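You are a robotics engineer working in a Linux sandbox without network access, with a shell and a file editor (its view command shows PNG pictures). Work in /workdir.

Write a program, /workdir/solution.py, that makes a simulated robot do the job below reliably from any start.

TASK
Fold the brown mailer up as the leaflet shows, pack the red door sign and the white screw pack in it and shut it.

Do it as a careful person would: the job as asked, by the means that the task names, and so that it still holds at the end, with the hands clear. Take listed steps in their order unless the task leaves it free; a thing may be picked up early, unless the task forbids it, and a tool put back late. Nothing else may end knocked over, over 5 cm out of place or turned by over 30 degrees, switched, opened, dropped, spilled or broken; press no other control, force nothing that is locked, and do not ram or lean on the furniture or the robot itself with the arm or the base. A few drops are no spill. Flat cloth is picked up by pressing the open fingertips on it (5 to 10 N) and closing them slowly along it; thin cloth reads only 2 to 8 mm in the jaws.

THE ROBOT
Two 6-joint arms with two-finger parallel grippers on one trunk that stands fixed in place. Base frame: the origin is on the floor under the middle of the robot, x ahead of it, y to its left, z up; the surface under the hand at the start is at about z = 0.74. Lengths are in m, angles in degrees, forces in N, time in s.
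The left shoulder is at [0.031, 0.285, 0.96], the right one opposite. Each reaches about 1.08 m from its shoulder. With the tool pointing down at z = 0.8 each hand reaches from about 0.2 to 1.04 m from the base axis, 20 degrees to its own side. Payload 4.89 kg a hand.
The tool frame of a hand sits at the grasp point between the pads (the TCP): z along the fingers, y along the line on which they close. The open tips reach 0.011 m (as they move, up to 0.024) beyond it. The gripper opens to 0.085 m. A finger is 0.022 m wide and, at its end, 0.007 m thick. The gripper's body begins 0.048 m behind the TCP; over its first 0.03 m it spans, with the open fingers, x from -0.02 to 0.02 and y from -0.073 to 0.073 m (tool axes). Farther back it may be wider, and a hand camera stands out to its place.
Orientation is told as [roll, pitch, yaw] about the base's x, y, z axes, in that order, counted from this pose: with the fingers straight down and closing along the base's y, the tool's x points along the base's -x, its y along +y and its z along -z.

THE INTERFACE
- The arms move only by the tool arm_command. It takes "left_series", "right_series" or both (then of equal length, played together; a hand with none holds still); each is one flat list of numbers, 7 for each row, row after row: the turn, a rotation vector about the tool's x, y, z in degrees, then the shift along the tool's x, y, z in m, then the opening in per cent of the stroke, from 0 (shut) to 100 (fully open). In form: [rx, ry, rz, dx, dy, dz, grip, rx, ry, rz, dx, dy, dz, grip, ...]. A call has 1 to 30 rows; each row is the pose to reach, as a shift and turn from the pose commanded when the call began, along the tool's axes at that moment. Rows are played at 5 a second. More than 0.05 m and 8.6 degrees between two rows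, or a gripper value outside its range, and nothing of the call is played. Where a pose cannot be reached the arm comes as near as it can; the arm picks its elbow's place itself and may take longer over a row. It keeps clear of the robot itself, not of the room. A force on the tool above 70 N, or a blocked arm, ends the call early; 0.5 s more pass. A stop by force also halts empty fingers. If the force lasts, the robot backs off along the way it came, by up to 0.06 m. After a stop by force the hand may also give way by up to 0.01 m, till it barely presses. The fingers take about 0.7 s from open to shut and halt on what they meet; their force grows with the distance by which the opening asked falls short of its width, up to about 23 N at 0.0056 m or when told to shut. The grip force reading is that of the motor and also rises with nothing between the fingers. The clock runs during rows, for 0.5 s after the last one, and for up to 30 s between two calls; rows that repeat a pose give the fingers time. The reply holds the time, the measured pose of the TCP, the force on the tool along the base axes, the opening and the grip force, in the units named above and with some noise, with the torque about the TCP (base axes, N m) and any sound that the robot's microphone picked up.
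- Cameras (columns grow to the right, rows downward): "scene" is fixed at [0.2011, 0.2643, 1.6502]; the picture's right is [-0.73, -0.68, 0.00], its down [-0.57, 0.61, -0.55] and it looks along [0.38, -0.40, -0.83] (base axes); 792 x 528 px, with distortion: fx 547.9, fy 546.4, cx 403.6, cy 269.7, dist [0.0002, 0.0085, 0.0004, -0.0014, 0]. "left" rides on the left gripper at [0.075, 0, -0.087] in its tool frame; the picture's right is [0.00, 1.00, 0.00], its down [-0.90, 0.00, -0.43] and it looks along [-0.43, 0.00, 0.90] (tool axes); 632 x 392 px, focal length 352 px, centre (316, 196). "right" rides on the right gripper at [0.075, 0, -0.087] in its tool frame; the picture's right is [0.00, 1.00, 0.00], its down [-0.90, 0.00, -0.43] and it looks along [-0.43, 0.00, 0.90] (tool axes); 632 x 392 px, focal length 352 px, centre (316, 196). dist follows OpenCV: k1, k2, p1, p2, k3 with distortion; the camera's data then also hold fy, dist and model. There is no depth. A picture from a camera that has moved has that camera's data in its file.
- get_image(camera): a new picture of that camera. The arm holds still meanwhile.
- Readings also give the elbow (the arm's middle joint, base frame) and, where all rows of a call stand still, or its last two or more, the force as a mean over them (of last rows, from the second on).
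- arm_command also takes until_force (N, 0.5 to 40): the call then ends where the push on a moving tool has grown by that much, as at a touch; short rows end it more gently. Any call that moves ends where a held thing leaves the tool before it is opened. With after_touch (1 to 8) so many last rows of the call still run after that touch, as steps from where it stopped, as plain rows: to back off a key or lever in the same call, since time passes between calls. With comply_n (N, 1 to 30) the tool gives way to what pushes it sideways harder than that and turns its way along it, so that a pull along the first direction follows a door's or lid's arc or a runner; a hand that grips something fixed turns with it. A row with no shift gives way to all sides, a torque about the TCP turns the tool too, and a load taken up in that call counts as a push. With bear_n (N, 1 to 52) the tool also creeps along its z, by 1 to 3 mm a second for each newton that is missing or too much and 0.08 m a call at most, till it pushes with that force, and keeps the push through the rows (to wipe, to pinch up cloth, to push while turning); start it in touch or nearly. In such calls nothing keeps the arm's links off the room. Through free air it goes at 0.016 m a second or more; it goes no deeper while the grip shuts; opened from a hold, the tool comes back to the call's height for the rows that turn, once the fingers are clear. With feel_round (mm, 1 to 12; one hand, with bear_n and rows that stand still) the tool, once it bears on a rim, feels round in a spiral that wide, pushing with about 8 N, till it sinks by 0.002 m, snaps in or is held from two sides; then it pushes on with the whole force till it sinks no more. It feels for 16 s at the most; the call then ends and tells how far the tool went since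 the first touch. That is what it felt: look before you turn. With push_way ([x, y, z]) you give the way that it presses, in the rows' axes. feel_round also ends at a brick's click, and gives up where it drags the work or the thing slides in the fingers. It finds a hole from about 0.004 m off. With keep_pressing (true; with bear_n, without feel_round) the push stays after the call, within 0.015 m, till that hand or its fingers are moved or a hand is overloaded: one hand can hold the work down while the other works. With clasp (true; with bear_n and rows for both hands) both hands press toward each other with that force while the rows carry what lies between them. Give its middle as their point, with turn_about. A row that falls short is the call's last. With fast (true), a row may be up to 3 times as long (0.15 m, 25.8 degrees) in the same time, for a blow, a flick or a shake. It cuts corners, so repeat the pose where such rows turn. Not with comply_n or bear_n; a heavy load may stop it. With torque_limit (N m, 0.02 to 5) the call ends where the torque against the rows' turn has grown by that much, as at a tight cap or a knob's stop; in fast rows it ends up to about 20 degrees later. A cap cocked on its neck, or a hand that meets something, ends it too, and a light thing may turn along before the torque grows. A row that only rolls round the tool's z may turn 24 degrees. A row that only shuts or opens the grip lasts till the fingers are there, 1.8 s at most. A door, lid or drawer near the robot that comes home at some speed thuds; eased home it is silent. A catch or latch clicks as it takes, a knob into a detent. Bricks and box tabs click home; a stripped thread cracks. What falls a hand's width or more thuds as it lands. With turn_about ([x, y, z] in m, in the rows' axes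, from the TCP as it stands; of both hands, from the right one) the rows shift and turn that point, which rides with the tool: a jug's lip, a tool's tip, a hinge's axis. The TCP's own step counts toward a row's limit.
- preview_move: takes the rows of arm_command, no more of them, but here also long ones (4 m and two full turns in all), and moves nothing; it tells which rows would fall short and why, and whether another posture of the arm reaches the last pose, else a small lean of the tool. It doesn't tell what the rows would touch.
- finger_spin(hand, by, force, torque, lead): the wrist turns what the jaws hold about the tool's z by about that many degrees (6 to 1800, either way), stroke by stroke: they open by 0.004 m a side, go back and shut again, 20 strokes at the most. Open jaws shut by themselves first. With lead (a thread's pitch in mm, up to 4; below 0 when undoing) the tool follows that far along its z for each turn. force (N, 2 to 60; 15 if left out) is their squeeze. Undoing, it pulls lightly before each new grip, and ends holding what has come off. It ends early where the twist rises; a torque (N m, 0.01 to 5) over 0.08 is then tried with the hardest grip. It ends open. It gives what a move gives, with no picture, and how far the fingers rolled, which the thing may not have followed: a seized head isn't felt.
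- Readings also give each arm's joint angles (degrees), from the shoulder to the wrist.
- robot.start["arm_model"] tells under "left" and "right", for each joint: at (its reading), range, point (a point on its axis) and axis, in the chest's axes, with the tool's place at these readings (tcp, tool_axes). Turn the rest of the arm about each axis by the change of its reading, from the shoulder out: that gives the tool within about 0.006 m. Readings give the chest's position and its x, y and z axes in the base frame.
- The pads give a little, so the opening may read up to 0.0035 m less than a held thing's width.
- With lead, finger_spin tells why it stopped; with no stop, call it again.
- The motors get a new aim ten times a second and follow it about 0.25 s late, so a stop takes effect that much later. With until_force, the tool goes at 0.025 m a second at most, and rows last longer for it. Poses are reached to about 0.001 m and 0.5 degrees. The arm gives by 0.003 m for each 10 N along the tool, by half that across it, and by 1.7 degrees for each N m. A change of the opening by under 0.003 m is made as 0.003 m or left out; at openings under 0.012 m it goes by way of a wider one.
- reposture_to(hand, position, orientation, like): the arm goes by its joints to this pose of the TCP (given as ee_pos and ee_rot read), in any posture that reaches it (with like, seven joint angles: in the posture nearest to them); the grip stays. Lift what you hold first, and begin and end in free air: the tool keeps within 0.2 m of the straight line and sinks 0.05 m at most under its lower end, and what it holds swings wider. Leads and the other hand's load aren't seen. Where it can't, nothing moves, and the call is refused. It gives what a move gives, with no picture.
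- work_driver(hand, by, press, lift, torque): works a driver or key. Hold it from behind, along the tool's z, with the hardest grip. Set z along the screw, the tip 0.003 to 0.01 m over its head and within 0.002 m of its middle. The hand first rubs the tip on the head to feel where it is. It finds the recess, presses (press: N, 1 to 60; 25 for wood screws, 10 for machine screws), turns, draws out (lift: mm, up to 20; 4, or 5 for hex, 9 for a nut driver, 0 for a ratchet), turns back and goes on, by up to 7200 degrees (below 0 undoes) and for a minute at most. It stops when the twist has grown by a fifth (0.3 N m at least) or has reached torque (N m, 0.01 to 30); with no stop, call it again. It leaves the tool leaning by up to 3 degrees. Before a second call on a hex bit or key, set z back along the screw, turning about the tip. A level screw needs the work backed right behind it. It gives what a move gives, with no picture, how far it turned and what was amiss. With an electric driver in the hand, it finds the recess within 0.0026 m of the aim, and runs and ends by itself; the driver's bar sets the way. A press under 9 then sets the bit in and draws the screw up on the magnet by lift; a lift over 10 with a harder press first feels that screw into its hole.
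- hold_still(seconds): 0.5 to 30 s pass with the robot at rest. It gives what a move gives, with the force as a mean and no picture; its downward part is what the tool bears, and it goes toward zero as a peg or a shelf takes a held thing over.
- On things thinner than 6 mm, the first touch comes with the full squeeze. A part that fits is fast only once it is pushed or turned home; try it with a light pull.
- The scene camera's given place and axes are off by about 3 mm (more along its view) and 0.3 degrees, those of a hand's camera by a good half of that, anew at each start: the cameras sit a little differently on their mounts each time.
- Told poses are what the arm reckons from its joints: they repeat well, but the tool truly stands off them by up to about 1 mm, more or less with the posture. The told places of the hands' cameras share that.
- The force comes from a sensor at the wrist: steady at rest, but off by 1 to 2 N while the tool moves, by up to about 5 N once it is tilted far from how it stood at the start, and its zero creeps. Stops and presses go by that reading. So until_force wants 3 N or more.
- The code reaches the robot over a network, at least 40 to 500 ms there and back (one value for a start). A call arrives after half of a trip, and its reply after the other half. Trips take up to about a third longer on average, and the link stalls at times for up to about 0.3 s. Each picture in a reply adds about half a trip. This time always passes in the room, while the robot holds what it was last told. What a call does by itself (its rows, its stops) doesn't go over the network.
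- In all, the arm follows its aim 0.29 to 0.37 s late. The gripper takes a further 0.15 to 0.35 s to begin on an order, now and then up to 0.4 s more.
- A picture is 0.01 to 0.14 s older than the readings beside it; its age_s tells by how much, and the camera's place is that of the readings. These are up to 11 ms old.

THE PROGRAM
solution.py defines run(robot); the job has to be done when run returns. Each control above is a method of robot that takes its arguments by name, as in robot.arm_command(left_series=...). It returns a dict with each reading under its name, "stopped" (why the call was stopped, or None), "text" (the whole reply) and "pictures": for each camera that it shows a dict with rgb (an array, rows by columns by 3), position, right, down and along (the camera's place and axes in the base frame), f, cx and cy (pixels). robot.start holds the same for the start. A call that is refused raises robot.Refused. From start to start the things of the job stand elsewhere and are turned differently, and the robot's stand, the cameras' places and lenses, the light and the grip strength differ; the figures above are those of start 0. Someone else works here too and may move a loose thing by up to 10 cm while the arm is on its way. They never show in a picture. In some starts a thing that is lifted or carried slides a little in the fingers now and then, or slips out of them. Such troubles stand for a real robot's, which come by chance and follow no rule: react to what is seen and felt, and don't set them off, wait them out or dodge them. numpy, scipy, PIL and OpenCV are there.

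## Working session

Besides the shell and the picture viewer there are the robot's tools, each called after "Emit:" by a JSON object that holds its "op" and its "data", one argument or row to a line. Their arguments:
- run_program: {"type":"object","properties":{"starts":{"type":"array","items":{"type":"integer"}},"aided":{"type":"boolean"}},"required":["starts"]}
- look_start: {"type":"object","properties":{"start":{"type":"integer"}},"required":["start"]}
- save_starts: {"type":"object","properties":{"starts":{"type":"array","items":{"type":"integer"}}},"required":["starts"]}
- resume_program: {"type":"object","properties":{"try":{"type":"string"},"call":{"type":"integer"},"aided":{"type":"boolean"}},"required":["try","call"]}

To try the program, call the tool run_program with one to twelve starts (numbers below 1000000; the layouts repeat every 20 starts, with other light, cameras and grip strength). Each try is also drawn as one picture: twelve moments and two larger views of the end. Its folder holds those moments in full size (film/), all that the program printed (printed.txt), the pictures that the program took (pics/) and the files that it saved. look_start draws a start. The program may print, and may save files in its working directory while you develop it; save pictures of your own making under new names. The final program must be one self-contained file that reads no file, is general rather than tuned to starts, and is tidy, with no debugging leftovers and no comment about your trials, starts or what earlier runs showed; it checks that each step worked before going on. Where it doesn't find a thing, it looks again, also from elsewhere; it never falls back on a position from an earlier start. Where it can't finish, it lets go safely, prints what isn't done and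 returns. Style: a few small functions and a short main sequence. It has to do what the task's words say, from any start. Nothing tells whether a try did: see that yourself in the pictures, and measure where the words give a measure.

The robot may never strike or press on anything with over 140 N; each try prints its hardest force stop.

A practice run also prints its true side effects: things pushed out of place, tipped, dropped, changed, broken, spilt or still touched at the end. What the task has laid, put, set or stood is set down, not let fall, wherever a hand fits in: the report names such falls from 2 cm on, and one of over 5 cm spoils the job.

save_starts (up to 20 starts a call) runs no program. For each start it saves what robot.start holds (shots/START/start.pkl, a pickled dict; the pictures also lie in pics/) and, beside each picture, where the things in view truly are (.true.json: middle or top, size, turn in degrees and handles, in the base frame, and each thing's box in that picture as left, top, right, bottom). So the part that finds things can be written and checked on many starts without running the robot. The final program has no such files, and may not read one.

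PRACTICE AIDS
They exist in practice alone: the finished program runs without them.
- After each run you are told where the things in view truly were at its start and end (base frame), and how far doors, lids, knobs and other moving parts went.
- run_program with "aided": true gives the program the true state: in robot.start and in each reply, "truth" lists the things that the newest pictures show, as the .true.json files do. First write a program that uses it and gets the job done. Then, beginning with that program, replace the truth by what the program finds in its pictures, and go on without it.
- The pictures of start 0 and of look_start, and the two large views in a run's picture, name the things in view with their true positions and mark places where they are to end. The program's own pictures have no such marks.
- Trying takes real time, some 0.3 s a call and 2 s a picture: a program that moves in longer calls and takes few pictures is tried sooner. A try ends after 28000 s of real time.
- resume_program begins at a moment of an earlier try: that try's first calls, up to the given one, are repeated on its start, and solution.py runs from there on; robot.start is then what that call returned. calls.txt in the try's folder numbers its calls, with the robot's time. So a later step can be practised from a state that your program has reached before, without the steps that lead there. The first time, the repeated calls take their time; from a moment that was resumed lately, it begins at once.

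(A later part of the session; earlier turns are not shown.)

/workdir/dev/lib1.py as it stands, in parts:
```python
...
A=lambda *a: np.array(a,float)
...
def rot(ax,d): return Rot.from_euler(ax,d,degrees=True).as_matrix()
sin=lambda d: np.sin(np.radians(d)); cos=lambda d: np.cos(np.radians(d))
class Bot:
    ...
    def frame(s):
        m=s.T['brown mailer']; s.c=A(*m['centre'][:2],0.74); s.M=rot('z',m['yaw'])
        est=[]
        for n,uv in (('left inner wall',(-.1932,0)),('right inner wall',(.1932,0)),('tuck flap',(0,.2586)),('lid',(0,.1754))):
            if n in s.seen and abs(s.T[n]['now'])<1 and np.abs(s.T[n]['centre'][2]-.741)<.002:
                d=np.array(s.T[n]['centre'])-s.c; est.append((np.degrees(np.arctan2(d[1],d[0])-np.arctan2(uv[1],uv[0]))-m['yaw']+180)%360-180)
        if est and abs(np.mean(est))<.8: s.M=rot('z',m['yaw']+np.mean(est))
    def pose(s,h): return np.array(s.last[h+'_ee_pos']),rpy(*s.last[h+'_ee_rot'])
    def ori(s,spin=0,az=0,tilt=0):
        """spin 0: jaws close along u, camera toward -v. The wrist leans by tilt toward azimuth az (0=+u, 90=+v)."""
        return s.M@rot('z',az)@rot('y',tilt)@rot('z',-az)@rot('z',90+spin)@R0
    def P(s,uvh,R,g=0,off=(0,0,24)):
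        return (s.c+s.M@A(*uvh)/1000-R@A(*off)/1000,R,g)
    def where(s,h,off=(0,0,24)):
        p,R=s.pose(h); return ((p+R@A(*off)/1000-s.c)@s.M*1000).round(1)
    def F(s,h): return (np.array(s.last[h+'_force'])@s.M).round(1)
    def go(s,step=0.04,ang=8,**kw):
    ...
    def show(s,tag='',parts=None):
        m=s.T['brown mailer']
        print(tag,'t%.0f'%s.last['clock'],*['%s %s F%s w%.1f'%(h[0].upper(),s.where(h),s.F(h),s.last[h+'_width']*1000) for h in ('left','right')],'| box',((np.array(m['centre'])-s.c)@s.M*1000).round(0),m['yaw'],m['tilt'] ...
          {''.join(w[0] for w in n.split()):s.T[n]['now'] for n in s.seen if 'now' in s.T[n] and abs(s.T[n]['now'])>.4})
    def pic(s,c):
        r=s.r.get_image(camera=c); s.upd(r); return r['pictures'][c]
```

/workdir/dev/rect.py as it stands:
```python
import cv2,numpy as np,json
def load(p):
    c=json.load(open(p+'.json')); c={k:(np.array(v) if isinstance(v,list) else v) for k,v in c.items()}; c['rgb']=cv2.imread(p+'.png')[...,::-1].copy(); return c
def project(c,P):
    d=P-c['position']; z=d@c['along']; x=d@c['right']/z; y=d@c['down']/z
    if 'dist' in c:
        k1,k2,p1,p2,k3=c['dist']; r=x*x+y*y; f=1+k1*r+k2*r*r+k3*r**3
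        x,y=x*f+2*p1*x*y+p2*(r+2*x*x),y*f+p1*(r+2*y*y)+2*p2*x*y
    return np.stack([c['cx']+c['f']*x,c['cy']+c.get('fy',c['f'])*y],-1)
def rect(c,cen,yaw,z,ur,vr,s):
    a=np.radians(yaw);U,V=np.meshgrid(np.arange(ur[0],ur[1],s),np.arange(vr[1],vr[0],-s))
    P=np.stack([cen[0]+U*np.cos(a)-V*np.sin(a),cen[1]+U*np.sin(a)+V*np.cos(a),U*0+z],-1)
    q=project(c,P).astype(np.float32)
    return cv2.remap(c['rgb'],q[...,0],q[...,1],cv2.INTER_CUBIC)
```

Emit:
{"op": "run_program", "data": {
  "starts": [3],
  "aided": true
}}

```text
start 3: the program ran to its end; ended at 26 s after 19 calls; force stops 0; side effects: mailer is still touched; picture: runs/004_start3/film.png
truly, at the start (base frame, m): brown mailer middle [0.486, -0.084, 0.741], turned -88.0 degrees; red door sign middle [0.502, 0.289, 0.748], turned 66.0 degrees; brown mailer inside top [0.49, -0.084, 0.743], turned -88.0 degrees; white screw pack middle [0.503, -0.363, 0.748], turned -127.0 degrees; brown mailer right inner wall middle [0.491, -0.278, 0.741], turned to 0.0 degrees (shut 90.0, open 0.0); brown mailer right wall top middle [0.491, -0.245, 0.741], turned to 0.0 degrees (shut 90.0, open 0.0); brown mailer left lid wing middle [0.66, 0.029, 0.741], turned to 0.0 degrees (shut 90.0, open 0.0); brown mailer right outer wall middle [0.49, -0.212, 0.741], turned to -0.0 degrees (shut 90.0, open 0.0); brown mailer right back ear middle [0.577, -0.203, 0.741], turned to 0.0 degrees (shut 90.0, open 0.0); brown mailer left back ear middle [0.57, 0.039, 0.741], turned to 0.0 degrees (shut 90.0, open 0.0); brown mailer left inner wall middle [0.481, 0.109, 0.741], turned to 0.0 degrees (shut 90.0, open 0.0); brown mailer right front ear middle [0.402, -0.208, 0.741], turned to -0.0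 degrees (shut 90.0, open 0.0); brown mailer right lid wing middle [0.666, -0.188, 0.741], turned to 0.0 degrees (shut 90.0, open 0.0); brown mailer left wall top middle [0.482, 0.076, 0.741], turned to 0.0 degrees (shut 90.0, open 0.0); brown mailer left outer wall middle [0.483, 0.044, 0.741], turned to -0.0 degrees (shut 90.0, open 0.0); orange t-shirt middle [0.647, -0.69, 0.775], its own corners (two of the hem, then the upper outer ends) [[0.567, -0.685, 0.742], [0.642, -0.667, 0.741], [0.664, -0.788, 0.741], [0.587, -0.617, 0.743]], the middle of its top edge [0.739, -0.742, 0.742], 17% lying open
truly, at the end (base frame, m): brown mailer middle [0.488, -0.085, 0.741], turned -87.0 degrees; red door sign middle [0.502, 0.289, 0.748], turned 66.0 degrees; brown mailer inside top [0.492, -0.085, 0.743], turned -87.0 degrees; white screw pack middle [0.503, -0.363, 0.748], turned -127.0 degrees; brown mailer left outer wall middle [0.483, 0.043, 0.742], turned to 0.0 degrees (shut 90.0, open 0.0); brown mailer left back ear middle [0.57, 0.04, 0.742], turned to 0.0 degrees (shut 90.0, open 0.0); brown mailer front wall middle [0.4, -0.089, 0.742], turned to 0.0 degrees (shut 90.0, open 0.0); brown mailer left wall top middle [0.481, 0.076, 0.742], turned to -0.0 degrees (shut 90.0, open 0.0); brown mailer back wall middle [0.577, -0.081, 0.741], turned to 0.0 degrees (shut 90.0, open 0.0); brown mailer right front ear middle [0.407, -0.21, 0.742], turned to 0.0 degrees (shut 90.0, open 0.0); brown mailer left front ear middle [0.396, 0.032, 0.742], turned to 0.0 degrees (shut 90.0, open 0.0); brown mailer left inner wall middle [0.48, 0.108, 0.742], turned to -0.0 degrees (shut 90.0, open 0.0); brown mailer left lid wing middle [0.66, 0.032, 0.741], turned to 0.0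 degrees (shut 90.0, open 0.0); brown mailer right outer wall middle [0.494, -0.213, 0.742], turned to 0.0 degrees (shut 90.0, open 0.0); brown mailer lid middle [0.664, -0.077, 0.741], turned to -0.0 degrees (shut 90.0, open 0.0); brown mailer right wall top middle [0.496, -0.245, 0.742], turned to -0.0 degrees (shut 90.0, open 0.0)
truly, parts that move: brown mailer right inner wall turns from 90 (shut) to 0 (open) degrees: 0 at the start, 0 to 0 on the way, 0 at the end; brown mailer right wall top turns from 90 (shut) to 0 (open) degrees: 0 at the start, 0 to 0 on the way, -0 at the end; brown mailer left lid wing turns from 90 (shut) to 0 (open) degrees: 0 at the start, 0 to 0 on the way, 0 at the end; brown mailer right outer wall turns from 90 (shut) to 0 (open) degrees: -0 at the start, -0 to -0 on the way, 0 at the end; brown mailer right back ear turns from 90 (shut) to 0 (open) degrees: 0 at the start, 0 to 0 on the way, 0 at the end; brown mailer left back ear turns from 90 (shut) to 0 (open) degrees: 0 at the start, 0 to 0 on the way, 0 at the end; brown mailer left inner wall turns from 90 (shut) to 0 (open) degrees: 0 at the start, 0 to 0 on the way, -0 at the end; brown mailer right front ear turns from 90 (shut) to 0 (open) degrees: -0 at the start, -0 to -0 on the way, 0 at the end
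 t5 L [-59.8  19.6   8.1] F[-1.7 -3.8 17.7] w0.0 R [  50.1 -133.2    1.1] F[-0.7  0.7  0.8] w0.0 | box [ 1. -0.  1.] -88.0 0 {}
   ! ["stopped in row 10 (right hand): the force on the tool changed by as much as was asked; the commanded pose now lies on the row's line, as far along as the tool got"]
edge t8 L [-60.   20.5   8.7] F[-0.7 -0.6  2.4] w0.0 R [  50.5 -126.1    1.3] F[0.1 0.6 0.2] w0.0 | box [1. 2. 1.] -87.0 0 {}
[  50.5 -115.1    1.3]
th0 t9 L [-60.   20.5   8.7] F[-0.7  0.   1.9] w0.0 R [  50.  -125.9    0.2] F[-0.1 -0.6  0.6] w0.0 | box [1. 2. 1.] -87.0 0 {}
th3 t11 L [-60.   20.5   8.7] F[-0.4  0.   1.6] w0.0 R [  50.  -125.6    3.3] F[-0.3  0.7 -0.3] w0.0 | box [1. 2. 1.] -87.0 0 {}
th6 t12 L [-60.   20.5   8.7] F[-0.6 -0.3  1.6] w0.0 R [  49.4 -124.5    6.2] F[-0.4  0.2  0.1] w0.0 | box [1. 2. 1.] -87.0 0 {}
th10 t13 L [-60.   20.5   8.7] F[-0.5 -0.5  2.2] w0.0 R [  49.3 -124.9   10.3] F[0.2 0.4 0.7] w0.0 | box [1. 2. 1.] -87.0 0 {}
th15 t15 L [-60.   20.5   8.7] F[-0.5 -0.3  2. ] w0.0 R [  49.8 -123.6   14.4] F[-0.5 -0.1 -0.2] w0.0 | box [1. 2. 1.] -87.0 0 {}
th20 t16 L [-60.   20.5   8.7] F[-0.5 -0.3  2. ] w0.0 R [  49.9 -122.    18.8] F[-0.1  0.2  0.2] w0.0 | box [1. 2. 1.] -87.0 0 {}
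th30 t18 L [-60.   20.5   8.7] F[-0.7 -0.1  1.6] w0.0 R [  50.1 -118.6   27.6] F[-0.1  0.5  0.4] w0.0 | box [1. 2. 1.] -87.0 0 {}
th40 t20 L [-59.9  20.4   8.7] F[-0.5 -0.6  2. ] w0.0 R [  49.9 -113.    35.7] F[-0.2  0.1 -0.1] w0.0 | box [1. 2. 1.] -87.0 0 {}
th50 t22 L [-59.9  20.4   8.7] F[-0.3 -0.4  1.8] w0.0 R [  49.7 -105.8   43.1] F[-0.6  0.1  0. ] w0.0 | box [1. 2. 1.] -87.0 0 {}
th60 t24 L [-59.9  20.4   8.7] F[-0.2 -0.7  1.9] w0.0 R [ 49.5 -98.1  48.3] F[-0.6 -0.1  0.1] w0.0 | box [1. 2. 1.] -87.0 0 {}
released t26 L [-59.9  20.4   8.7] F[-0.6 -0.8  2.5] w0.0 R [  50.  -121.5   49.7] F[-0.1 -0.1  0.6] w0.0 | box [1. 2. 1.] -87.0 0 {}
 t26 L [-59.9  20.4   8.7] F[-0.6 -0.8  2.5] w0.0 R [  50.  -121.5   49.7] F[-0.1 -0.1  0.6] w0.0 | box [1. 2. 1.] -87.0 0 {}
```

```bash
cd /workdir; cat > dev/e1.py <<'EOF'
def run(robot):
    b=Bot(robot); b.frame()
    RL=b.ori(-90,180,30); RR=b.ori(0,0,0)
    o=(-11,0,24); ol=(11,0,20)
    b.go(left=[b.P((-30,15,150),RL,60,ol),b.P((-30,15,15),RL,60,ol)],right=[b.P((30,-125,150),RR,off=o),b.P((30,-125,15),RR,off=o)])
    b.go(left=b.P((-30,15,-5),RL,60,ol),right=b.P((30,-122,.7),RR,off=o),step=.005); b.show()
    for v in (-119,-118,-117,-116,-115):
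        b.go(right=b.P((30,v,.7),RR,off=o),step=.001); b.show('edge')
        if b.F('right')[1]<-4: break
    L=-59-v
    for th in (3,6,10,20,30,40,50,60):
        b.go(right=b.P((30,-59-L*cos(th),.7+L*sin(th)),RR,off=o),step=.002); b.show('th%d'%th)
        if th in (10,30): b.pic('right')
    b.go(right=b.P((30,-110,50),RR,off=o),step=.005); b.show('released')
    b.pic('right'); b.pic('scene'); b.show()
EOF
cat dev/lib1.py dev/e1.py > solution.py
```

```text
(no output)
```

Emit:
{"op": "run_program", "data": {
  "starts": [3],
  "aided": true
}}

```text
start 3: the program ran to its end; ended at 27 s after 20 calls; force stops 0; side effects: mailer is still touched; picture: runs/005_start3/film.png
truly, at the start (base frame, m): brown mailer middle [0.486, -0.084, 0.741], turned -88.0 degrees; red door sign middle [0.502, 0.289, 0.748], turned 66.0 degrees; brown mailer inside top [0.49, -0.084, 0.743], turned -88.0 degrees; white screw pack middle [0.503, -0.363, 0.748], turned -127.0 degrees; brown mailer right inner wall middle [0.491, -0.278, 0.741], turned to 0.0 degrees (shut 90.0, open 0.0); brown mailer right wall top middle [0.491, -0.245, 0.741], turned to 0.0 degrees (shut 90.0, open 0.0); brown mailer left lid wing middle [0.66, 0.029, 0.741], turned to 0.0 degrees (shut 90.0, open 0.0); brown mailer right outer wall middle [0.49, -0.212, 0.741], turned to -0.0 degrees (shut 90.0, open 0.0); brown mailer right back ear middle [0.577, -0.203, 0.741], turned to 0.0 degrees (shut 90.0, open 0.0); brown mailer left back ear middle [0.57, 0.039, 0.741], turned to 0.0 degrees (shut 90.0, open 0.0); brown mailer left inner wall middle [0.481, 0.109, 0.741], turned to 0.0 degrees (shut 90.0, open 0.0); brown mailer right front ear middle [0.402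, -0.208, 0.741], turned to -0.0 degrees (shut 90.0, open 0.0); brown mailer right lid wing middle [0.666, -0.188, 0.741], turned to 0.0 degrees (shut 90.0, open 0.0); brown mailer left wall top middle [0.482, 0.076, 0.741], turned to 0.0 degrees (shut 90.0, open 0.0); brown mailer left outer wall middle [0.483, 0.044, 0.741], turned to -0.0 degrees (shut 90.0, open 0.0); orange t-shirt middle [0.647, -0.69, 0.775], its own corners (two of the hem, then the upper outer ends) [[0.567, -0.685, 0.742], [0.642, -0.667, 0.741], [0.664, -0.788, 0.741], [0.587, -0.617, 0.743]], the middle of its top edge [0.739, -0.742, 0.742], 17% lying open
truly, at the end (base frame, m): brown mailer middle [0.487, -0.084, 0.741], turned -88.0 degrees; red door sign middle [0.502, 0.289, 0.748], turned 66.0 degrees; brown mailer inside top [0.491, -0.084, 0.743], turned -88.0 degrees; white screw pack middle [0.503, -0.363, 0.748], turned -127.0 degrees; brown mailer back wall middle [0.575, -0.082, 0.741], turned to 0.0 degrees (shut 90.0, open 0.0); brown mailer front wall middle [0.399, -0.087, 0.742], turned to 0.3 degrees (shut 90.0, open 0.0); brown mailer left outer wall middle [0.483, 0.044, 0.742], turned to 0.1 degrees (shut 90.0, open 0.0); brown mailer left back ear middle [0.57, 0.039, 0.742], turned to 0.0 degrees (shut 90.0, open 0.0); brown mailer right front ear middle [0.403, -0.208, 0.742], turned to 0.0 degrees (shut 90.0, open 0.0); brown mailer left wall top middle [0.482, 0.076, 0.742], turned to -0.0 degrees (shut 90.0, open 0.0); brown mailer left front ear middle [0.396, 0.034, 0.742], turned to 0.0 degrees (shut 90.0, open 0.0); brown mailer right outer wall middle [0.491, -0.212, 0.741], turned to 0.0 degrees (shut 90.0, open 0.0); brown mailer lid middle [0.662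, -0.079, 0.742], turned to -0.0 degrees (shut 90.0, open 0.0); brown mailer left inner wall middle [0.481, 0.109, 0.742], turned to -0.0 degrees (shut 90.0, open 0.0); brown mailer right back ear middle [0.578, -0.203, 0.742], turned to 0.0 degrees (shut 90.0, open 0.0); brown mailer left lid wing middle [0.66, 0.03, 0.742], turned to 0.0 degrees (shut 90.0, open 0.0)
truly, parts that move: brown mailer right inner wall turns from 90 (shut) to 0 (open) degrees: 0 at the start, 0 to 0 on the way, 0 at the end; brown mailer right wall top turns from 90 (shut) to 0 (open) degrees: 0 at the start, 0 to 0 on the way, -0 at the end; brown mailer left lid wing turns from 90 (shut) to 0 (open) degrees: 0 at the start, 0 to 0 on the way, 0 at the end; brown mailer right outer wall turns from 90 (shut) to 0 (open) degrees: -0 at the start, -0 to -0 on the way, 0 at the end; brown mailer right back ear turns from 90 (shut) to 0 (open) degrees: 0 at the start, 0 to 0 on the way, 0 at the end; brown mailer left back ear turns from 90 (shut) to 0 (open) degrees: 0 at the start, 0 to 0 on the way, 0 at the end; brown mailer left inner wall turns from 90 (shut) to 0 (open) degrees: 0 at the start, 0 to 0 on the way, -0 at the end; brown mailer right front ear turns from 90 (shut) to 0 (open) degrees: -0 at the start, -0 to -0 on the way, 0 at the end
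 t6 L [-17.7  15.3   5.2] F[ 0.6 -2.7 19.5] w52.5 R [  30.2 -133.2    1.1] F[-0.2  0.4  0.3] w0.0 | box [0. 0. 1.] -88.0 0 {}
edge t7 L [-17.8  15.3   5.2] F[ 0.8 -2.9 19.7] w52.5 R [  30.3 -130.5    1. ] F[-0.1  0.   0.2] w0.0 | box [0. 0. 1.] -88.0 0 {}
edge t8 L [-17.8  15.3   5.2] F[ 1.2 -2.7 19.2] w52.5 R [  30.3 -129.1    1.4] F[ 0.1 -0.1  0.3] w0.0 | box [0. 0. 1.] -88.0 0 {}
edge t9 L [-17.8  15.3   5.2] F[ 0.7 -2.5 19.3] w52.5 R [  30.2 -129.1    1.4] F[ 0.1 -0.   0.3] w0.0 | box [0. 0. 1.] -88.0 0 {}
edge t10 L [-17.8  15.3   5.2] F[ 0.9 -2.7 19.3] w52.5 R [  30.5 -128.7    1.4] F[-0.1 -2.5  0.2] w0.0 | box [0. 0. 1.] -88.0 0 {}
edge t11 L [-17.8  15.4   5.2] F[ 0.7 -1.9 18.7] w52.5 R [  30.2 -128.6    1.1] F[ 0.4 -5.3  0.3] w0.0 | box [0. 0. 1.] -88.0 0 {}
th3 t12 L [-18.   15.8   5.2] F[ 0.6 -1.9 18.8] w52.5 R [  29.9 -125.8    4.4] F[-0.4  0.4 -0.1] w0.0 | box [0. 1. 1.] -88.0 0 {}
th6 t14 L [-18.   15.8   5.2] F[ 0.4 -1.8 18.9] w52.5 R [  29.9 -126.4    6.3] F[0.  0.1 0. ] w0.0 | box [0. 1. 1.] -88.0 0 {}
th10 t15 L [-18.   15.8   5.2] F[ 0.3 -1.5 19. ] w52.5 R [  30.1 -125.3   10.8] F[-0.6  0.4 -0.2] w0.0 | box [0. 1. 1.] -88.0 0 {}
th20 t17 L [-18.   15.8   5.2] F[ 0.4 -1.4 19.1] w52.5 R [  30.5 -123.4   20.2] F[-0.3  0.4  0. ] w0.0 | box [0. 1. 1.] -88.0 0 {}
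th30 t19 L [-18.   15.8   5.2] F[-0.1 -1.8 19.2] w52.5 R [  30.4 -118.6   29.1] F[-0.7  0.5  0. ] w0.0 | box [0. 1. 1.] -88.0 0 {}
th40 t21 L [-18.   15.8   5.2] F[ 0.4 -1.3 19.1] w52.5 R [  30.3 -114.1   36.8] F[0.  0.1 0.1] w0.0 | box [0. 1. 1.] -88.0 0 {}
th50 t23 L [-18.   15.8   5.2] F[ 0.4 -1.8 19.1] w52.5 R [  30.4 -106.4   44.1] F[0.1 0.4 0.2] w0.0 | box [0. 1. 1.] -88.0 0 {}
th60 t24 L [-18.   15.8   5.2] F[ 0.4 -1.8 19.2] w52.5 R [ 30.  -98.5  49.4] F[-0.2  0.3  0.3] w0.0 | box [0. 1. 1.] -88.0 0 {}
released t26 L [-18.   15.8   5.2] F[ 0.6 -1.8 19.3] w52.5 R [  30.3 -121.9   50.1] F[-0.1  0.9  0. ] w0.0 | box [0. 1. 1.] -88.0 0 {}
 t26 L [-18.   15.8   5.2] F[ 0.6 -1.8 19.3] w52.5 R [  30.3 -121.9   50.1] F[-0.1  0.9  0. ] w0.0 | box [0. 1. 1.] -88.0 0 {}
```

```bash
cd /workdir; cat >> dev/lib1.py <<'EOF'
    def lookat(s,target,az,el,dist,g=100,roll=0):
        """pose whose camera sees target (mailer mm) from azimuth az, elevation el; camera above the fingers"""
        d=-A(cos(el)*cos(az),cos(el)*sin(az),sin(el)); r=np.cross(d,[0,0,1.]); r/=np.linalg.norm(r); dn=np.cross(d,r)
        C=np.c_[r,dn,d]@rot('z',roll); Ct=np.c_[[0,1,0],[-.9027,0,-.4303],[-.4303,0,.9027]]
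        R=s.M@C@Ct.T; cam=s.c+s.M@(A(*target)-d*dist)/1000
        return (cam-R@A(.075,0,-.087),R,g)
EOF
cat > dev/e1.py <<'EOF'
def run(robot):
    b=Bot(robot); b.frame()
    for spin,g in ((0,0),(90,0),(0,100),(90,100)):
        RR=b.ori(spin,0,0)
        b.go(left=b.lookat((0,0,200),180,3,190),right=b.P((0,0,170),RR,g)); b.go(right=b.P((0,0,170),RR,g)); b.show()
        b.pic('left')
    for spin in (0,90):
        RR=b.ori(spin,0,0)
        b.go(left=b.lookat((0,0,300),180,3,400),right=b.P((0,0,170),RR,0)); b.show()
        b.pic('left')
EOF
cat dev/lib1.py dev/e1.py > solution.py
```

```text
(no output)
```

Emit:
{"op": "run_program", "data": {
  "starts": [3],
  "aided": true
}}

```text
start 3: the program ran to its end; ended at 29 s after 16 calls; force stops 0; side effects: none; picture: runs/006_start3/film.png
truly, at the start (base frame, m): brown mailer middle [0.486, -0.084, 0.741], turned -88.0 degrees; red door sign middle [0.502, 0.289, 0.748], turned 66.0 degrees; brown mailer inside top [0.49, -0.084, 0.743], turned -88.0 degrees; white screw pack middle [0.503, -0.363, 0.748], turned -127.0 degrees; brown mailer right inner wall middle [0.491, -0.278, 0.741], turned to 0.0 degrees (shut 90.0, open 0.0); brown mailer right wall top middle [0.491, -0.245, 0.741], turned to 0.0 degrees (shut 90.0, open 0.0); brown mailer left lid wing middle [0.66, 0.029, 0.741], turned to 0.0 degrees (shut 90.0, open 0.0); brown mailer right outer wall middle [0.49, -0.212, 0.741], turned to -0.0 degrees (shut 90.0, open 0.0); brown mailer right back ear middle [0.577, -0.203, 0.741], turned to 0.0 degrees (shut 90.0, open 0.0); brown mailer left back ear middle [0.57, 0.039, 0.741], turned to 0.0 degrees (shut 90.0, open 0.0); brown mailer left inner wall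 middle [0.481, 0.109, 0.741], turned to 0.0 degrees (shut 90.0, open 0.0); brown mailer right front ear middle [0.402, -0.208, 0.741], turned to -0.0 degrees (shut 90.0, open 0.0); brown mailer right lid wing middle [0.666, -0.188, 0.741], turned to 0.0 degrees (shut 90.0, open 0.0); brown mailer left wall top middle [0.482, 0.076, 0.741], turned to 0.0 degrees (shut 90.0, open 0.0); brown mailer left outer wall middle [0.483, 0.044, 0.741], turned to -0.0 degrees (shut 90.0, open 0.0); orange t-shirt middle [0.647, -0.69, 0.775], its own corners (two of the hem, then the upper outer ends) [[0.567, -0.685, 0.742], [0.642, -0.667, 0.741], [0.664, -0.788, 0.741], [0.587, -0.617, 0.743]], the middle of its top edge [0.739, -0.742, 0.742], 17% lying open
truly, at the end (base frame, m): brown mailer middle [0.486, -0.084, 0.741], turned -88.0 degrees; red door sign middle [0.502, 0.289, 0.748], turned 66.0 degrees; brown mailer inside top [0.49, -0.084, 0.743], turned -88.0 degrees; white screw pack middle [0.503, -0.363, 0.748], turned -127.0 degrees; brown mailer front wall middle [0.398, -0.087, 0.741], turned to 0.0 degrees (shut 90.0, open 0.0); brown mailer back wall middle [0.575, -0.082, 0.741], turned to -0.0 degrees (shut 90.0, open 0.0); brown mailer left outer wall middle [0.483, 0.044, 0.741], turned to -0.0 degrees (shut 90.0, open 0.0); brown mailer right outer wall middle [0.49, -0.212, 0.741], turned to -0.0 degrees (shut 90.0, open 0.0); brown mailer left back ear middle [0.57, 0.039, 0.741], turned to 0.0 degrees (shut 90.0, open 0.0); brown mailer left front ear middle [0.396, 0.034, 0.741], turned to -0.0 degrees (shut 90.0, open 0.0); brown mailer right back ear middle [0.577, -0.203, 0.741], turned to 0.0 degrees (shut 90.0, open 0.0); brown mailer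 right front ear middle [0.402, -0.208, 0.741], turned to -0.0 degrees (shut 90.0, open 0.0); brown mailer left wall top middle [0.482, 0.076, 0.741], turned to 0.0 degrees (shut 90.0, open 0.0); brown mailer right wall top middle [0.491, -0.245, 0.741], turned to 0.0 degrees (shut 90.0, open 0.0); brown mailer lid middle [0.662, -0.08, 0.741], turned to -0.0 degrees (shut 90.0, open 0.0); brown mailer left inner wall middle [0.481, 0.109, 0.741], turned to 0.0 degrees (shut 90.0, open 0.0)
truly, parts that move: brown mailer right inner wall turns from 90 (shut) to 0 (open) degrees: 0 at the start, 0 to 0 on the way, 0 at the end; brown mailer right wall top turns from 90 (shut) to 0 (open) degrees: 0 at the start, 0 to 0 on the way, 0 at the end; brown mailer left lid wing turns from 90 (shut) to 0 (open) degrees: 0 at the start, 0 to 0 on the way, 0 at the end; brown mailer right outer wall turns from 90 (shut) to 0 (open) degrees: -0 at the start, -0 to -0 on the way, -0 at the end; brown mailer right back ear turns from 90 (shut) to 0 (open) degrees: 0 at the start, 0 to 0 on the way, 0 at the end; brown mailer left back ear turns from 90 (shut) to 0 (open) degrees: 0 at the start, 0 to 0 on the way, 0 at the end; brown mailer left inner wall turns from 90 (shut) to 0 (open) degrees: 0 at the start, 0 to 0 on the way, 0 at the end; brown mailer right front ear turns from 90 (shut) to 0 (open) degrees: -0 at the start, -0 to -0 on the way, -0 at the end
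   ! ['the left forearm leant on something, up to 46 N', 'hardest press of base, trunk or arm so far: 45 N', 'stops so far: 1', 'stopped in row 17 (left hand): the arm was blocked (forearm on something outside); the commanded pose is now the measured one']
   ! ['hardest press of base, trunk or arm so far: 45 N', 'stops so far: 1']
 t6 L [-63.1   3.2 201. ] F[-1.2 -2.7  1.1] w85.3 R [ -0.3   0.1 170. ] F[0.2 0.7 0.1] w0.0 | box [0. 0. 1.] -88.0 0 {}
   ! ['the left forearm leant on something, up to 78 N', 'hardest press of base, trunk or arm so far: 76 N', 'stops so far: 2', 'stopped in row 8 (left hand): the arm was blocked (forearm on something outside); the commanded pose is now the measured one']
   ! ['the left forearm leant on something, up to 23 N', 'hardest press of base, trunk or arm so far: 76 N', 'stops so far: 2']
 t11 L [-62.3   3.  198.1] F[-1.4 -3.6  1.8] w85.3 R [ -0.7   0.  169.4] F[0.  0.5 0.1] w0.0 | box [0. 0. 1.] -88.0 0 {}
   ! ['the left forearm leant on something, up to 81 N', 'hardest press of base, trunk or arm so far: 81 N', 'stops so far: 3', 'stopped in row 5 (left hand): the arm was blocked (forearm on something outside); the commanded pose is now the measured one']
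   ! ['hardest press of base, trunk or arm so far: 81 N', 'stops so far: 3']
 t16 L [-62.    4.5 211.6] F[-1.4 -3.1  1.5] w85.3 R [ -0.1   0.2 170.3] F[-0.1  0.5  0.5] w85.3 | box [0. 0. 1.] -88.0 0 {}
   ! ['the left forearm leant on something, up to 103 N', 'hardest press of base, trunk or arm so far: 103 N', 'stops so far: 4', 'stopped in row 9 (left hand): the arm was blocked (forearm on something outside); the commanded pose is now the measured one']
   ! ['hardest press of base, trunk or arm so far: 103 N', 'stops so far: 4']
 t22 L [-61.    5.2 214.5] F[-1.3 -3.2  1.4] w85.3 R [ -0.2   0.  169.8] F[ 0.2  0.4 -0.3] w85.3 | box [0. 0. 1.] -88.0 0 {}
   ! ['hardest press of base, trunk or arm so far: 103 N', 'stops so far: 4']
 t25 L [-267.6   -0.1  294. ] F[-1.  -4.2  2.1] w85.3 R [  0.    0.1 169.8] F[-0.6  0.3  0.4] w0.0 | box [0. 0. 1.] -88.0 0 {}
   ! ['hardest press of base, trunk or arm so far: 103 N', 'stops so far: 4']
 t29 L [-267.7   -0.1  293.9] F[-0.8 -4.1  2.2] w85.3 R [  0.2   0.2 169.9] F[-0.2  0.7  0.2] w0.0 | box [0. 0. 1.] -88.0 0 {}
```

```bash
cd /workdir; ls runs/006_start3/pics runs/006_start3/film; python3 -c "
import cv2,numpy as np,glob
d='runs/006_start3/pics/'
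ims=[cv2.convertScaleAbs(cv2.imread(f),alpha=1.8) for f in sorted(glob.glob(d+'*left.png'))[1:]]
cv2.imwrite('pics/a.png',np.vstack([np.hstack(ims[:2]),np.hstack(ims[2:4]),np.hstack(ims[4:6])]))"
```

```text
runs/006_start3/film:
00_0s.png
01_5s.png
02_5s.png
03_11s.png
04_11s.png
05_16s.png
06_16s.png
07_22s.png
08_22s.png
09_29s.png
10_29s.png
11_29s.png

runs/006_start3/pics:
000_left.json
000_left.png
000_right.json
000_right.png
000_scene.json
000_scene.png
004_left.json
004_left.png
008_left.json
008_left.png
012_left.json
012_left.png
016_left.json
016_left.png
018_left.json
018_left.png
021_left.json
021_left.png
```

View /workdir/pics/a.png

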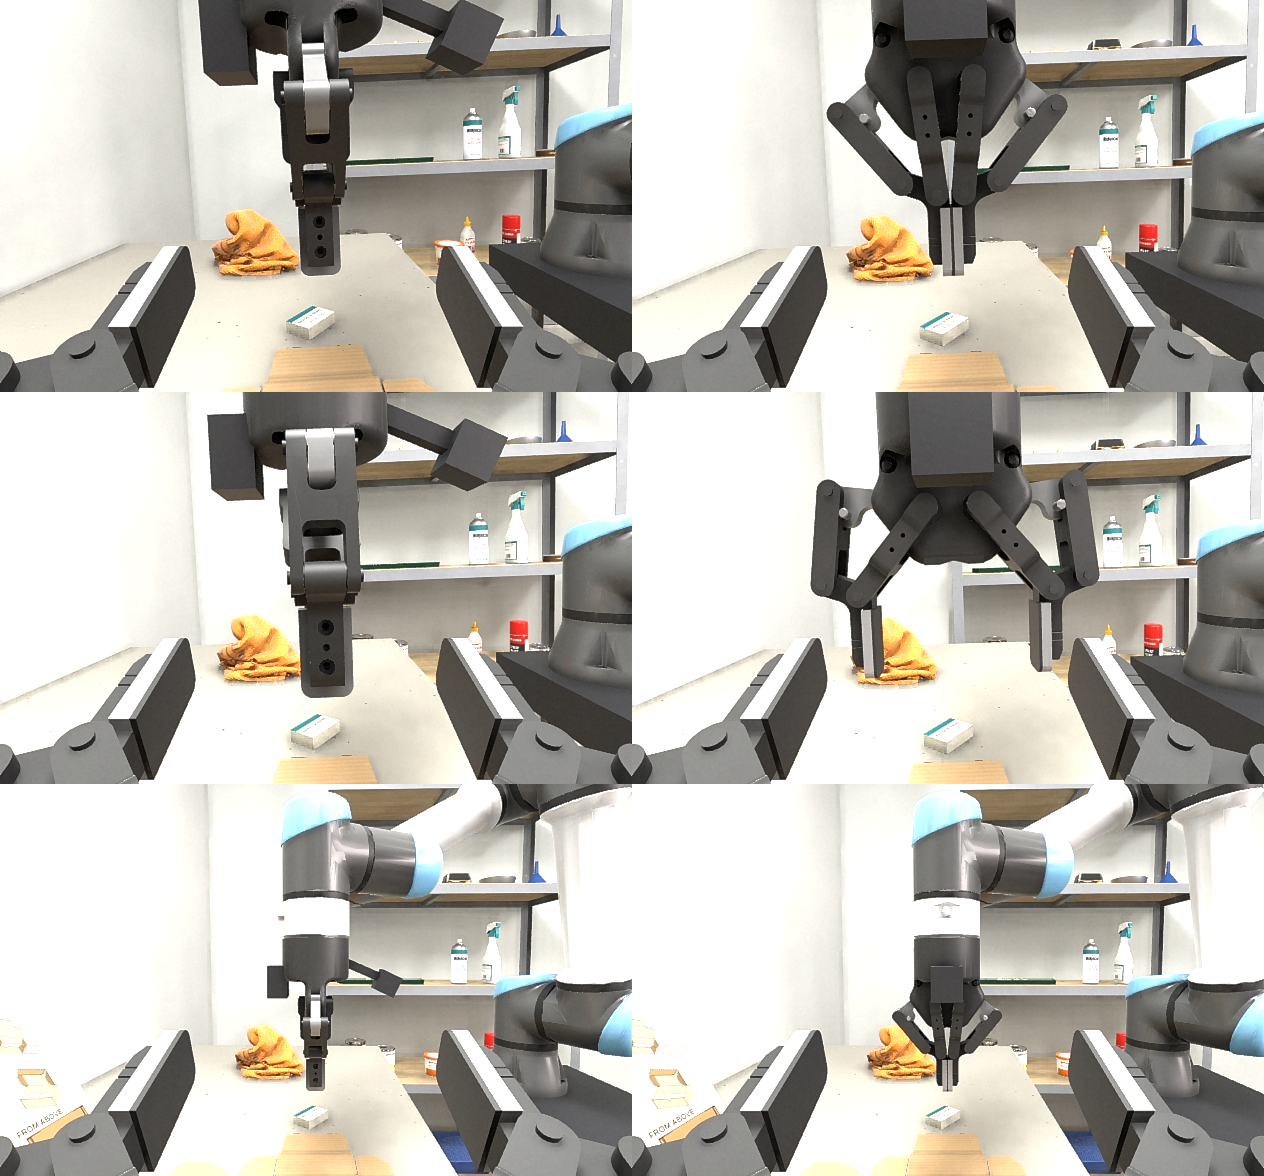

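```bash
cd /workdir; pip list 2>/dev/null | head -40; which gcc g++ cc; python3 -c "
import sys;sys.path.insert(0,'dev')
from rect import *
d='runs/006_start3/pics/'
out=[]
a=np.radians(-88.3);M=np.array([[np.cos(a),-np.sin(a),0],[np.sin(a),np.cos(a),0],[0,0,1]]);c0=np.array([.486,-.084,.74])
s=.0004
for f in ['004','008','016']:
    c=load(d+f+'_left')
    V,H=np.meshgrid(np.arange(.08,-.10,-s),np.arange(.16,-.01,-s))
    P=np.stack([V*0,V,H+.170],-1)@M.T+c0
    q=project(c,P).astype(np.float32)
    im=cv2.convertScaleAbs(cv2.remap(c['rgb'],q[...,0],q[...,1],cv2.INTER_CUBIC)[...,::-1],alpha=2.2).copy()
    for v in range(-100,81,10):
        for h in range(0,160,10):
            cv2.circle(im,(int(round((.08-v/1e3)/s)),int(round((.16-h/1e3)/s))),1,(0,0,255),-1)
        if v%20==0: cv2.putText(im,str(v),(int((.08-v/1e3)/s)-8,420),0,.35,(255,0,0))
    for h in range(0,160,20): cv2.putText(im,str(h),(0,int((.16-h/1e3)/s)+4),0,.35,(255,0,0))
    out.append(im)
cv2.imwrite('pics/a.png',np.hstack(out))
"
```

```text
which: no gcc in (/usr/local/sbin:/usr/local/bin:/usr/sbin:/usr/bin:/sbin:/bin)
which: no g++ in (/usr/local/sbin:/usr/local/bin:/usr/sbin:/usr/bin:/sbin:/bin)
which: no cc in (/usr/local/sbin:/usr/local/bin:/usr/sbin:/usr/bin:/sbin:/bin)
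```

View /workdir/pics/a.png

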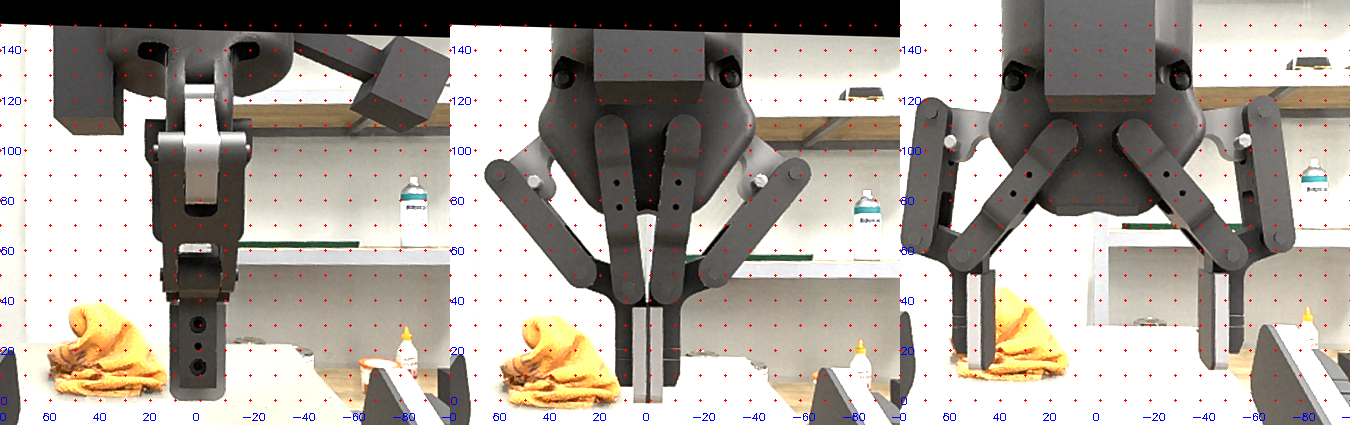

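```bash
cd /workdir; cat > dev/e1.py <<'EOF'
def run(robot):
    b=Bot(robot); b.frame()
    RL=b.ori(-90,180,30); RR=b.ori(90,0,0)
    o=(0,-6.5,24); ol=(11,0,20)
    print((RR.T@b.M[:,1]).round(2))
    def sh(t): print(t,b.where('right',o)[1:],b.F('right')[1:],b.T['front wall']['now'],b.T['front wall']['centre'][2])
    b.go(left=[b.P((-30,15,150),RL,60,ol),b.P((-30,15,15),RL,60,ol)],right=[b.P((30,-125,150),RR,off=o),b.P((30,-125,15),RR,off=o)])
    b.go(left=b.P((-30,15,-10),RL,60,ol),right=b.P((30,-122,0),RR,off=o),step=.005); b.show()
    b.pic('right')
    for v in (-118,-117,-116,-115,-114,-113):
        b.go(right=b.P((30,v,0),RR,off=o),step=.001); sh('edge')
        if b.F('right')[1]<-9: break
    L=-59-v
    for th in (1,2,3,4,6,10,20,30,40,50,60):
        b.go(right=b.P((30,-59-L*cos(th),0+L*sin(th)),RR,off=o),step=.001); sh('th%d'%th)
        if th in (10,30): b.pic('right')
    b.go(right=b.P((30,-110,50),RR,off=o),step=.005); b.show('released')
    b.pic('right'); b.show()
EOF
cat dev/lib1.py dev/e1.py > solution.py
```

```text
(no output)
```

Emit:
{"op": "run_program", "data": {
  "starts": [3],
  "aided": true
}}

```text
start 3: the program ran to its end; ended at 37 s after 24 calls; force stops 0; side effects: mailer is still touched; picture: runs/007_start3/film.png
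truly, at the start (base frame, m): brown mailer middle [0.486, -0.084, 0.741], turned -88.0 degrees; red door sign middle [0.502, 0.289, 0.748], turned 66.0 degrees; brown mailer inside top [0.49, -0.084, 0.743], turned -88.0 degrees; white screw pack middle [0.503, -0.363, 0.748], turned -127.0 degrees; brown mailer right inner wall middle [0.491, -0.278, 0.741], turned to 0.0 degrees (shut 90.0, open 0.0); brown mailer right wall top middle [0.491, -0.245, 0.741], turned to 0.0 degrees (shut 90.0, open 0.0); brown mailer left lid wing middle [0.66, 0.029, 0.741], turned to 0.0 degrees (shut 90.0, open 0.0); brown mailer right outer wall middle [0.49, -0.212, 0.741], turned to -0.0 degrees (shut 90.0, open 0.0); brown mailer right back ear middle [0.577, -0.203, 0.741], turned to 0.0 degrees (shut 90.0, open 0.0); brown mailer left back ear middle [0.57, 0.039, 0.741], turned to 0.0 degrees (shut 90.0, open 0.0); brown mailer left inner wall middle [0.481, 0.109, 0.741], turned to 0.0 degrees (shut 90.0, open 0.0); brown mailer right front ear middle [0.402, -0.208, 0.741], turned to -0.0 degrees (shut 90.0, open 0.0); brown mailer right lid wing middle [0.666, -0.188, 0.741], turned to 0.0 degrees (shut 90.0, open 0.0); brown mailer left wall top middle [0.482, 0.076, 0.741], turned to 0.0 degrees (shut 90.0, open 0.0); brown mailer left outer wall middle [0.483, 0.044, 0.741], turned to -0.0 degrees (shut 90.0, open 0.0); orange t-shirt middle [0.647, -0.69, 0.775], its own corners (two of the hem, then the upper outer ends) [[0.567, -0.685, 0.742], [0.642, -0.667, 0.741], [0.664, -0.788, 0.741], [0.587, -0.617, 0.743]], the middle of its top edge [0.739, -0.742, 0.742], 17% lying open
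truly, at the end (base frame, m): brown mailer middle [0.486, -0.084, 0.741], turned -88.0 degrees; red door sign middle [0.502, 0.289, 0.748], turned 66.0 degrees; brown mailer inside top [0.49, -0.084, 0.743], turned -88.0 degrees; white screw pack middle [0.503, -0.363, 0.748], turned -127.0 degrees; brown mailer back wall middle [0.575, -0.082, 0.741], turned to 0.0 degrees (shut 90.0, open 0.0); brown mailer front wall middle [0.398, -0.087, 0.741], turned to 0.0 degrees (shut 90.0, open 0.0); brown mailer left outer wall middle [0.483, 0.043, 0.741], turned to 0.0 degrees (shut 90.0, open 0.0); brown mailer left back ear middle [0.57, 0.039, 0.742], turned to 0.0 degrees (shut 90.0, open 0.0); brown mailer right front ear middle [0.402, -0.208, 0.742], turned to 0.0 degrees (shut 90.0, open 0.0); brown mailer left front ear middle [0.396, 0.034, 0.742], turned to 0.0 degrees (shut 90.0, open 0.0); brown mailer right outer wall middle [0.49, -0.212, 0.741], turned to 0.0 degrees (shut 90.0, open 0.0); brown mailer lid middle [0.662, -0.08, 0.742], turned to -0.0 degrees (shut 90.0, open 0.0); brown mailer right back ear middle [0.577, -0.203, 0.742], turned to 0.0 degrees (shut 90.0, open 0.0); brown mailer left lid wing middle [0.66, 0.029, 0.741], turned to 0.0 degrees (shut 90.0, open 0.0); brown mailer right wall top middle [0.491, -0.245, 0.742], turned to -0.0 degrees (shut 90.0, open 0.0); brown mailer right lid wing middle [0.666, -0.188, 0.742], turned to -0.0 degrees (shut 90.0, open 0.0)
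truly, parts that move: brown mailer right inner wall turns from 90 (shut) to 0 (open) degrees: 0 at the start, 0 to 0 on the way, 0 at the end; brown mailer right wall top turns from 90 (shut) to 0 (open) degrees: 0 at the start, 0 to 0 on the way, -0 at the end; brown mailer left lid wing turns from 90 (shut) to 0 (open) degrees: 0 at the start, 0 to 0 on the way, 0 at the end; brown mailer right outer wall turns from 90 (shut) to 0 (open) degrees: -0 at the start, -0 to -0 on the way, 0 at the end; brown mailer right back ear turns from 90 (shut) to 0 (open) degrees: 0 at the start, 0 to 0 on the way, 0 at the end; brown mailer left back ear turns from 90 (shut) to 0 (open) degrees: 0 at the start, 0 to 0 on the way, 0 at the end; brown mailer left inner wall turns from 90 (shut) to 0 (open) degrees: 0 at the start, 0 to 0 on the way, -0 at the end; brown mailer right front ear turns from 90 (shut) to 0 (open) degrees: -0 at the start, -0 to -0 on the way, 0 at the end
[-0. -1.  0.]
 t6 L [-17.9  15.8   5. ] F[-0.7 -2.3 31.4] w53.3 R [  29.8 -128.8    0.7] F[ 0.2 -0.   0. ] w0.0 | box [0. 0. 1.] -88.0 0 {}
edge [-118.4    0.2] [0.  0.3] 0.0 0.741
edge [-117.6    0.5] [0.6 0.6] 0.0 0.741
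edge [-116.5    1.2] [-1.   1.9] 0.0 0.741
edge [-116.     1.5] [-2.2  4.5] 0.0 0.741
edge [-115.4    2.1] [-2.4  4.6] 0.0 0.741
edge [-114.3    1.9] [-2.9  6.2] 0.0 0.741
th1 [-113.3    2.4] [-0.7  3. ] 0.0 0.741
th2 [-113.9    2.8] [0.1 0.8] 0.0 0.741
th3 [-113.7    2.9] [0.  0.4] 0.0 0.741
th4 [-113.6    3.9] [0.2 0.4] 0.0 0.741
th6 [-113.6    6.2] [0.2 0.7] 0.0 0.741
th10 [-112.9    9.6] [0.3 0.3] 0.0 0.741
th20 [-110.4   18.1] [0.5 0.2] 0.0 0.741
th30 [-106.1   27.5] [0.2 0. ] 0.0 0.741
th40 [-100.8   35.1] [0.1 0.2] 0.0 0.741
th50 [-94.3  42. ] [0.3 0.1] 0.0 0.741
th60 [-86.9  47.3] [0.4 0.1] 0.0 0.741
released t36 L [-17.9  15.7   5. ] F[-0.8 -3.  30.7] w53.3 R [  29.8 -117.2   50.5] F[-0.3  0.3  0. ] w0.0 | box [0. 0. 1.] -88.0 0 {}
 t36 L [-17.9  15.7   5. ] F[-0.8 -3.  30.7] w53.3 R [  29.8 -117.2   50.5] F[-0.3  0.3  0. ] w0.0 | box [0. 0. 1.] -88.0 0 {}
```

```bash
cd /workdir; cat > dev/e1.py <<'EOF'
def run(robot):
    b=Bot(robot); b.frame()
    b.go(left=b.P((-400,0,250),b.ori(0)))
    for spin,g,tl in ((0,0,(0,10,20,30,40,50,60)),(-90,0,(0,10,20,30,45,60)),(0,100,(0,5,15,30,45))):
        out=[]
        for t in tl:
            R=b.ori(spin,0,t); o=(0,0,24) if g==0 else (0,0,11)
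            if g: o=(0,-45,11)
            b.go(right=b.P((220,170,40),R,g,o))
            b.go(right=b.P((220,170,12),R,g,o))
            b.r_=b.go(right=b.P((220,170,-10),R,g,o),until_force=5,step=.002)
            p,Q=b.pose('right'); n=-Q[2]
            out.append((t,n.round(3).tolist(),round(p[2]*1000-740,1),b.F('right')[2]))
            b.go(right=b.P((220,170,40),R,g,o))
        b.__dict__.setdefault('res',[]).append((spin,g,out))
    for spin,g,out in b.res:
        print(spin,g)
        for o in out: print('  ',*o)
EOF
cat dev/lib1.py dev/e1.py > solution.py
```

```text
(no output)
```

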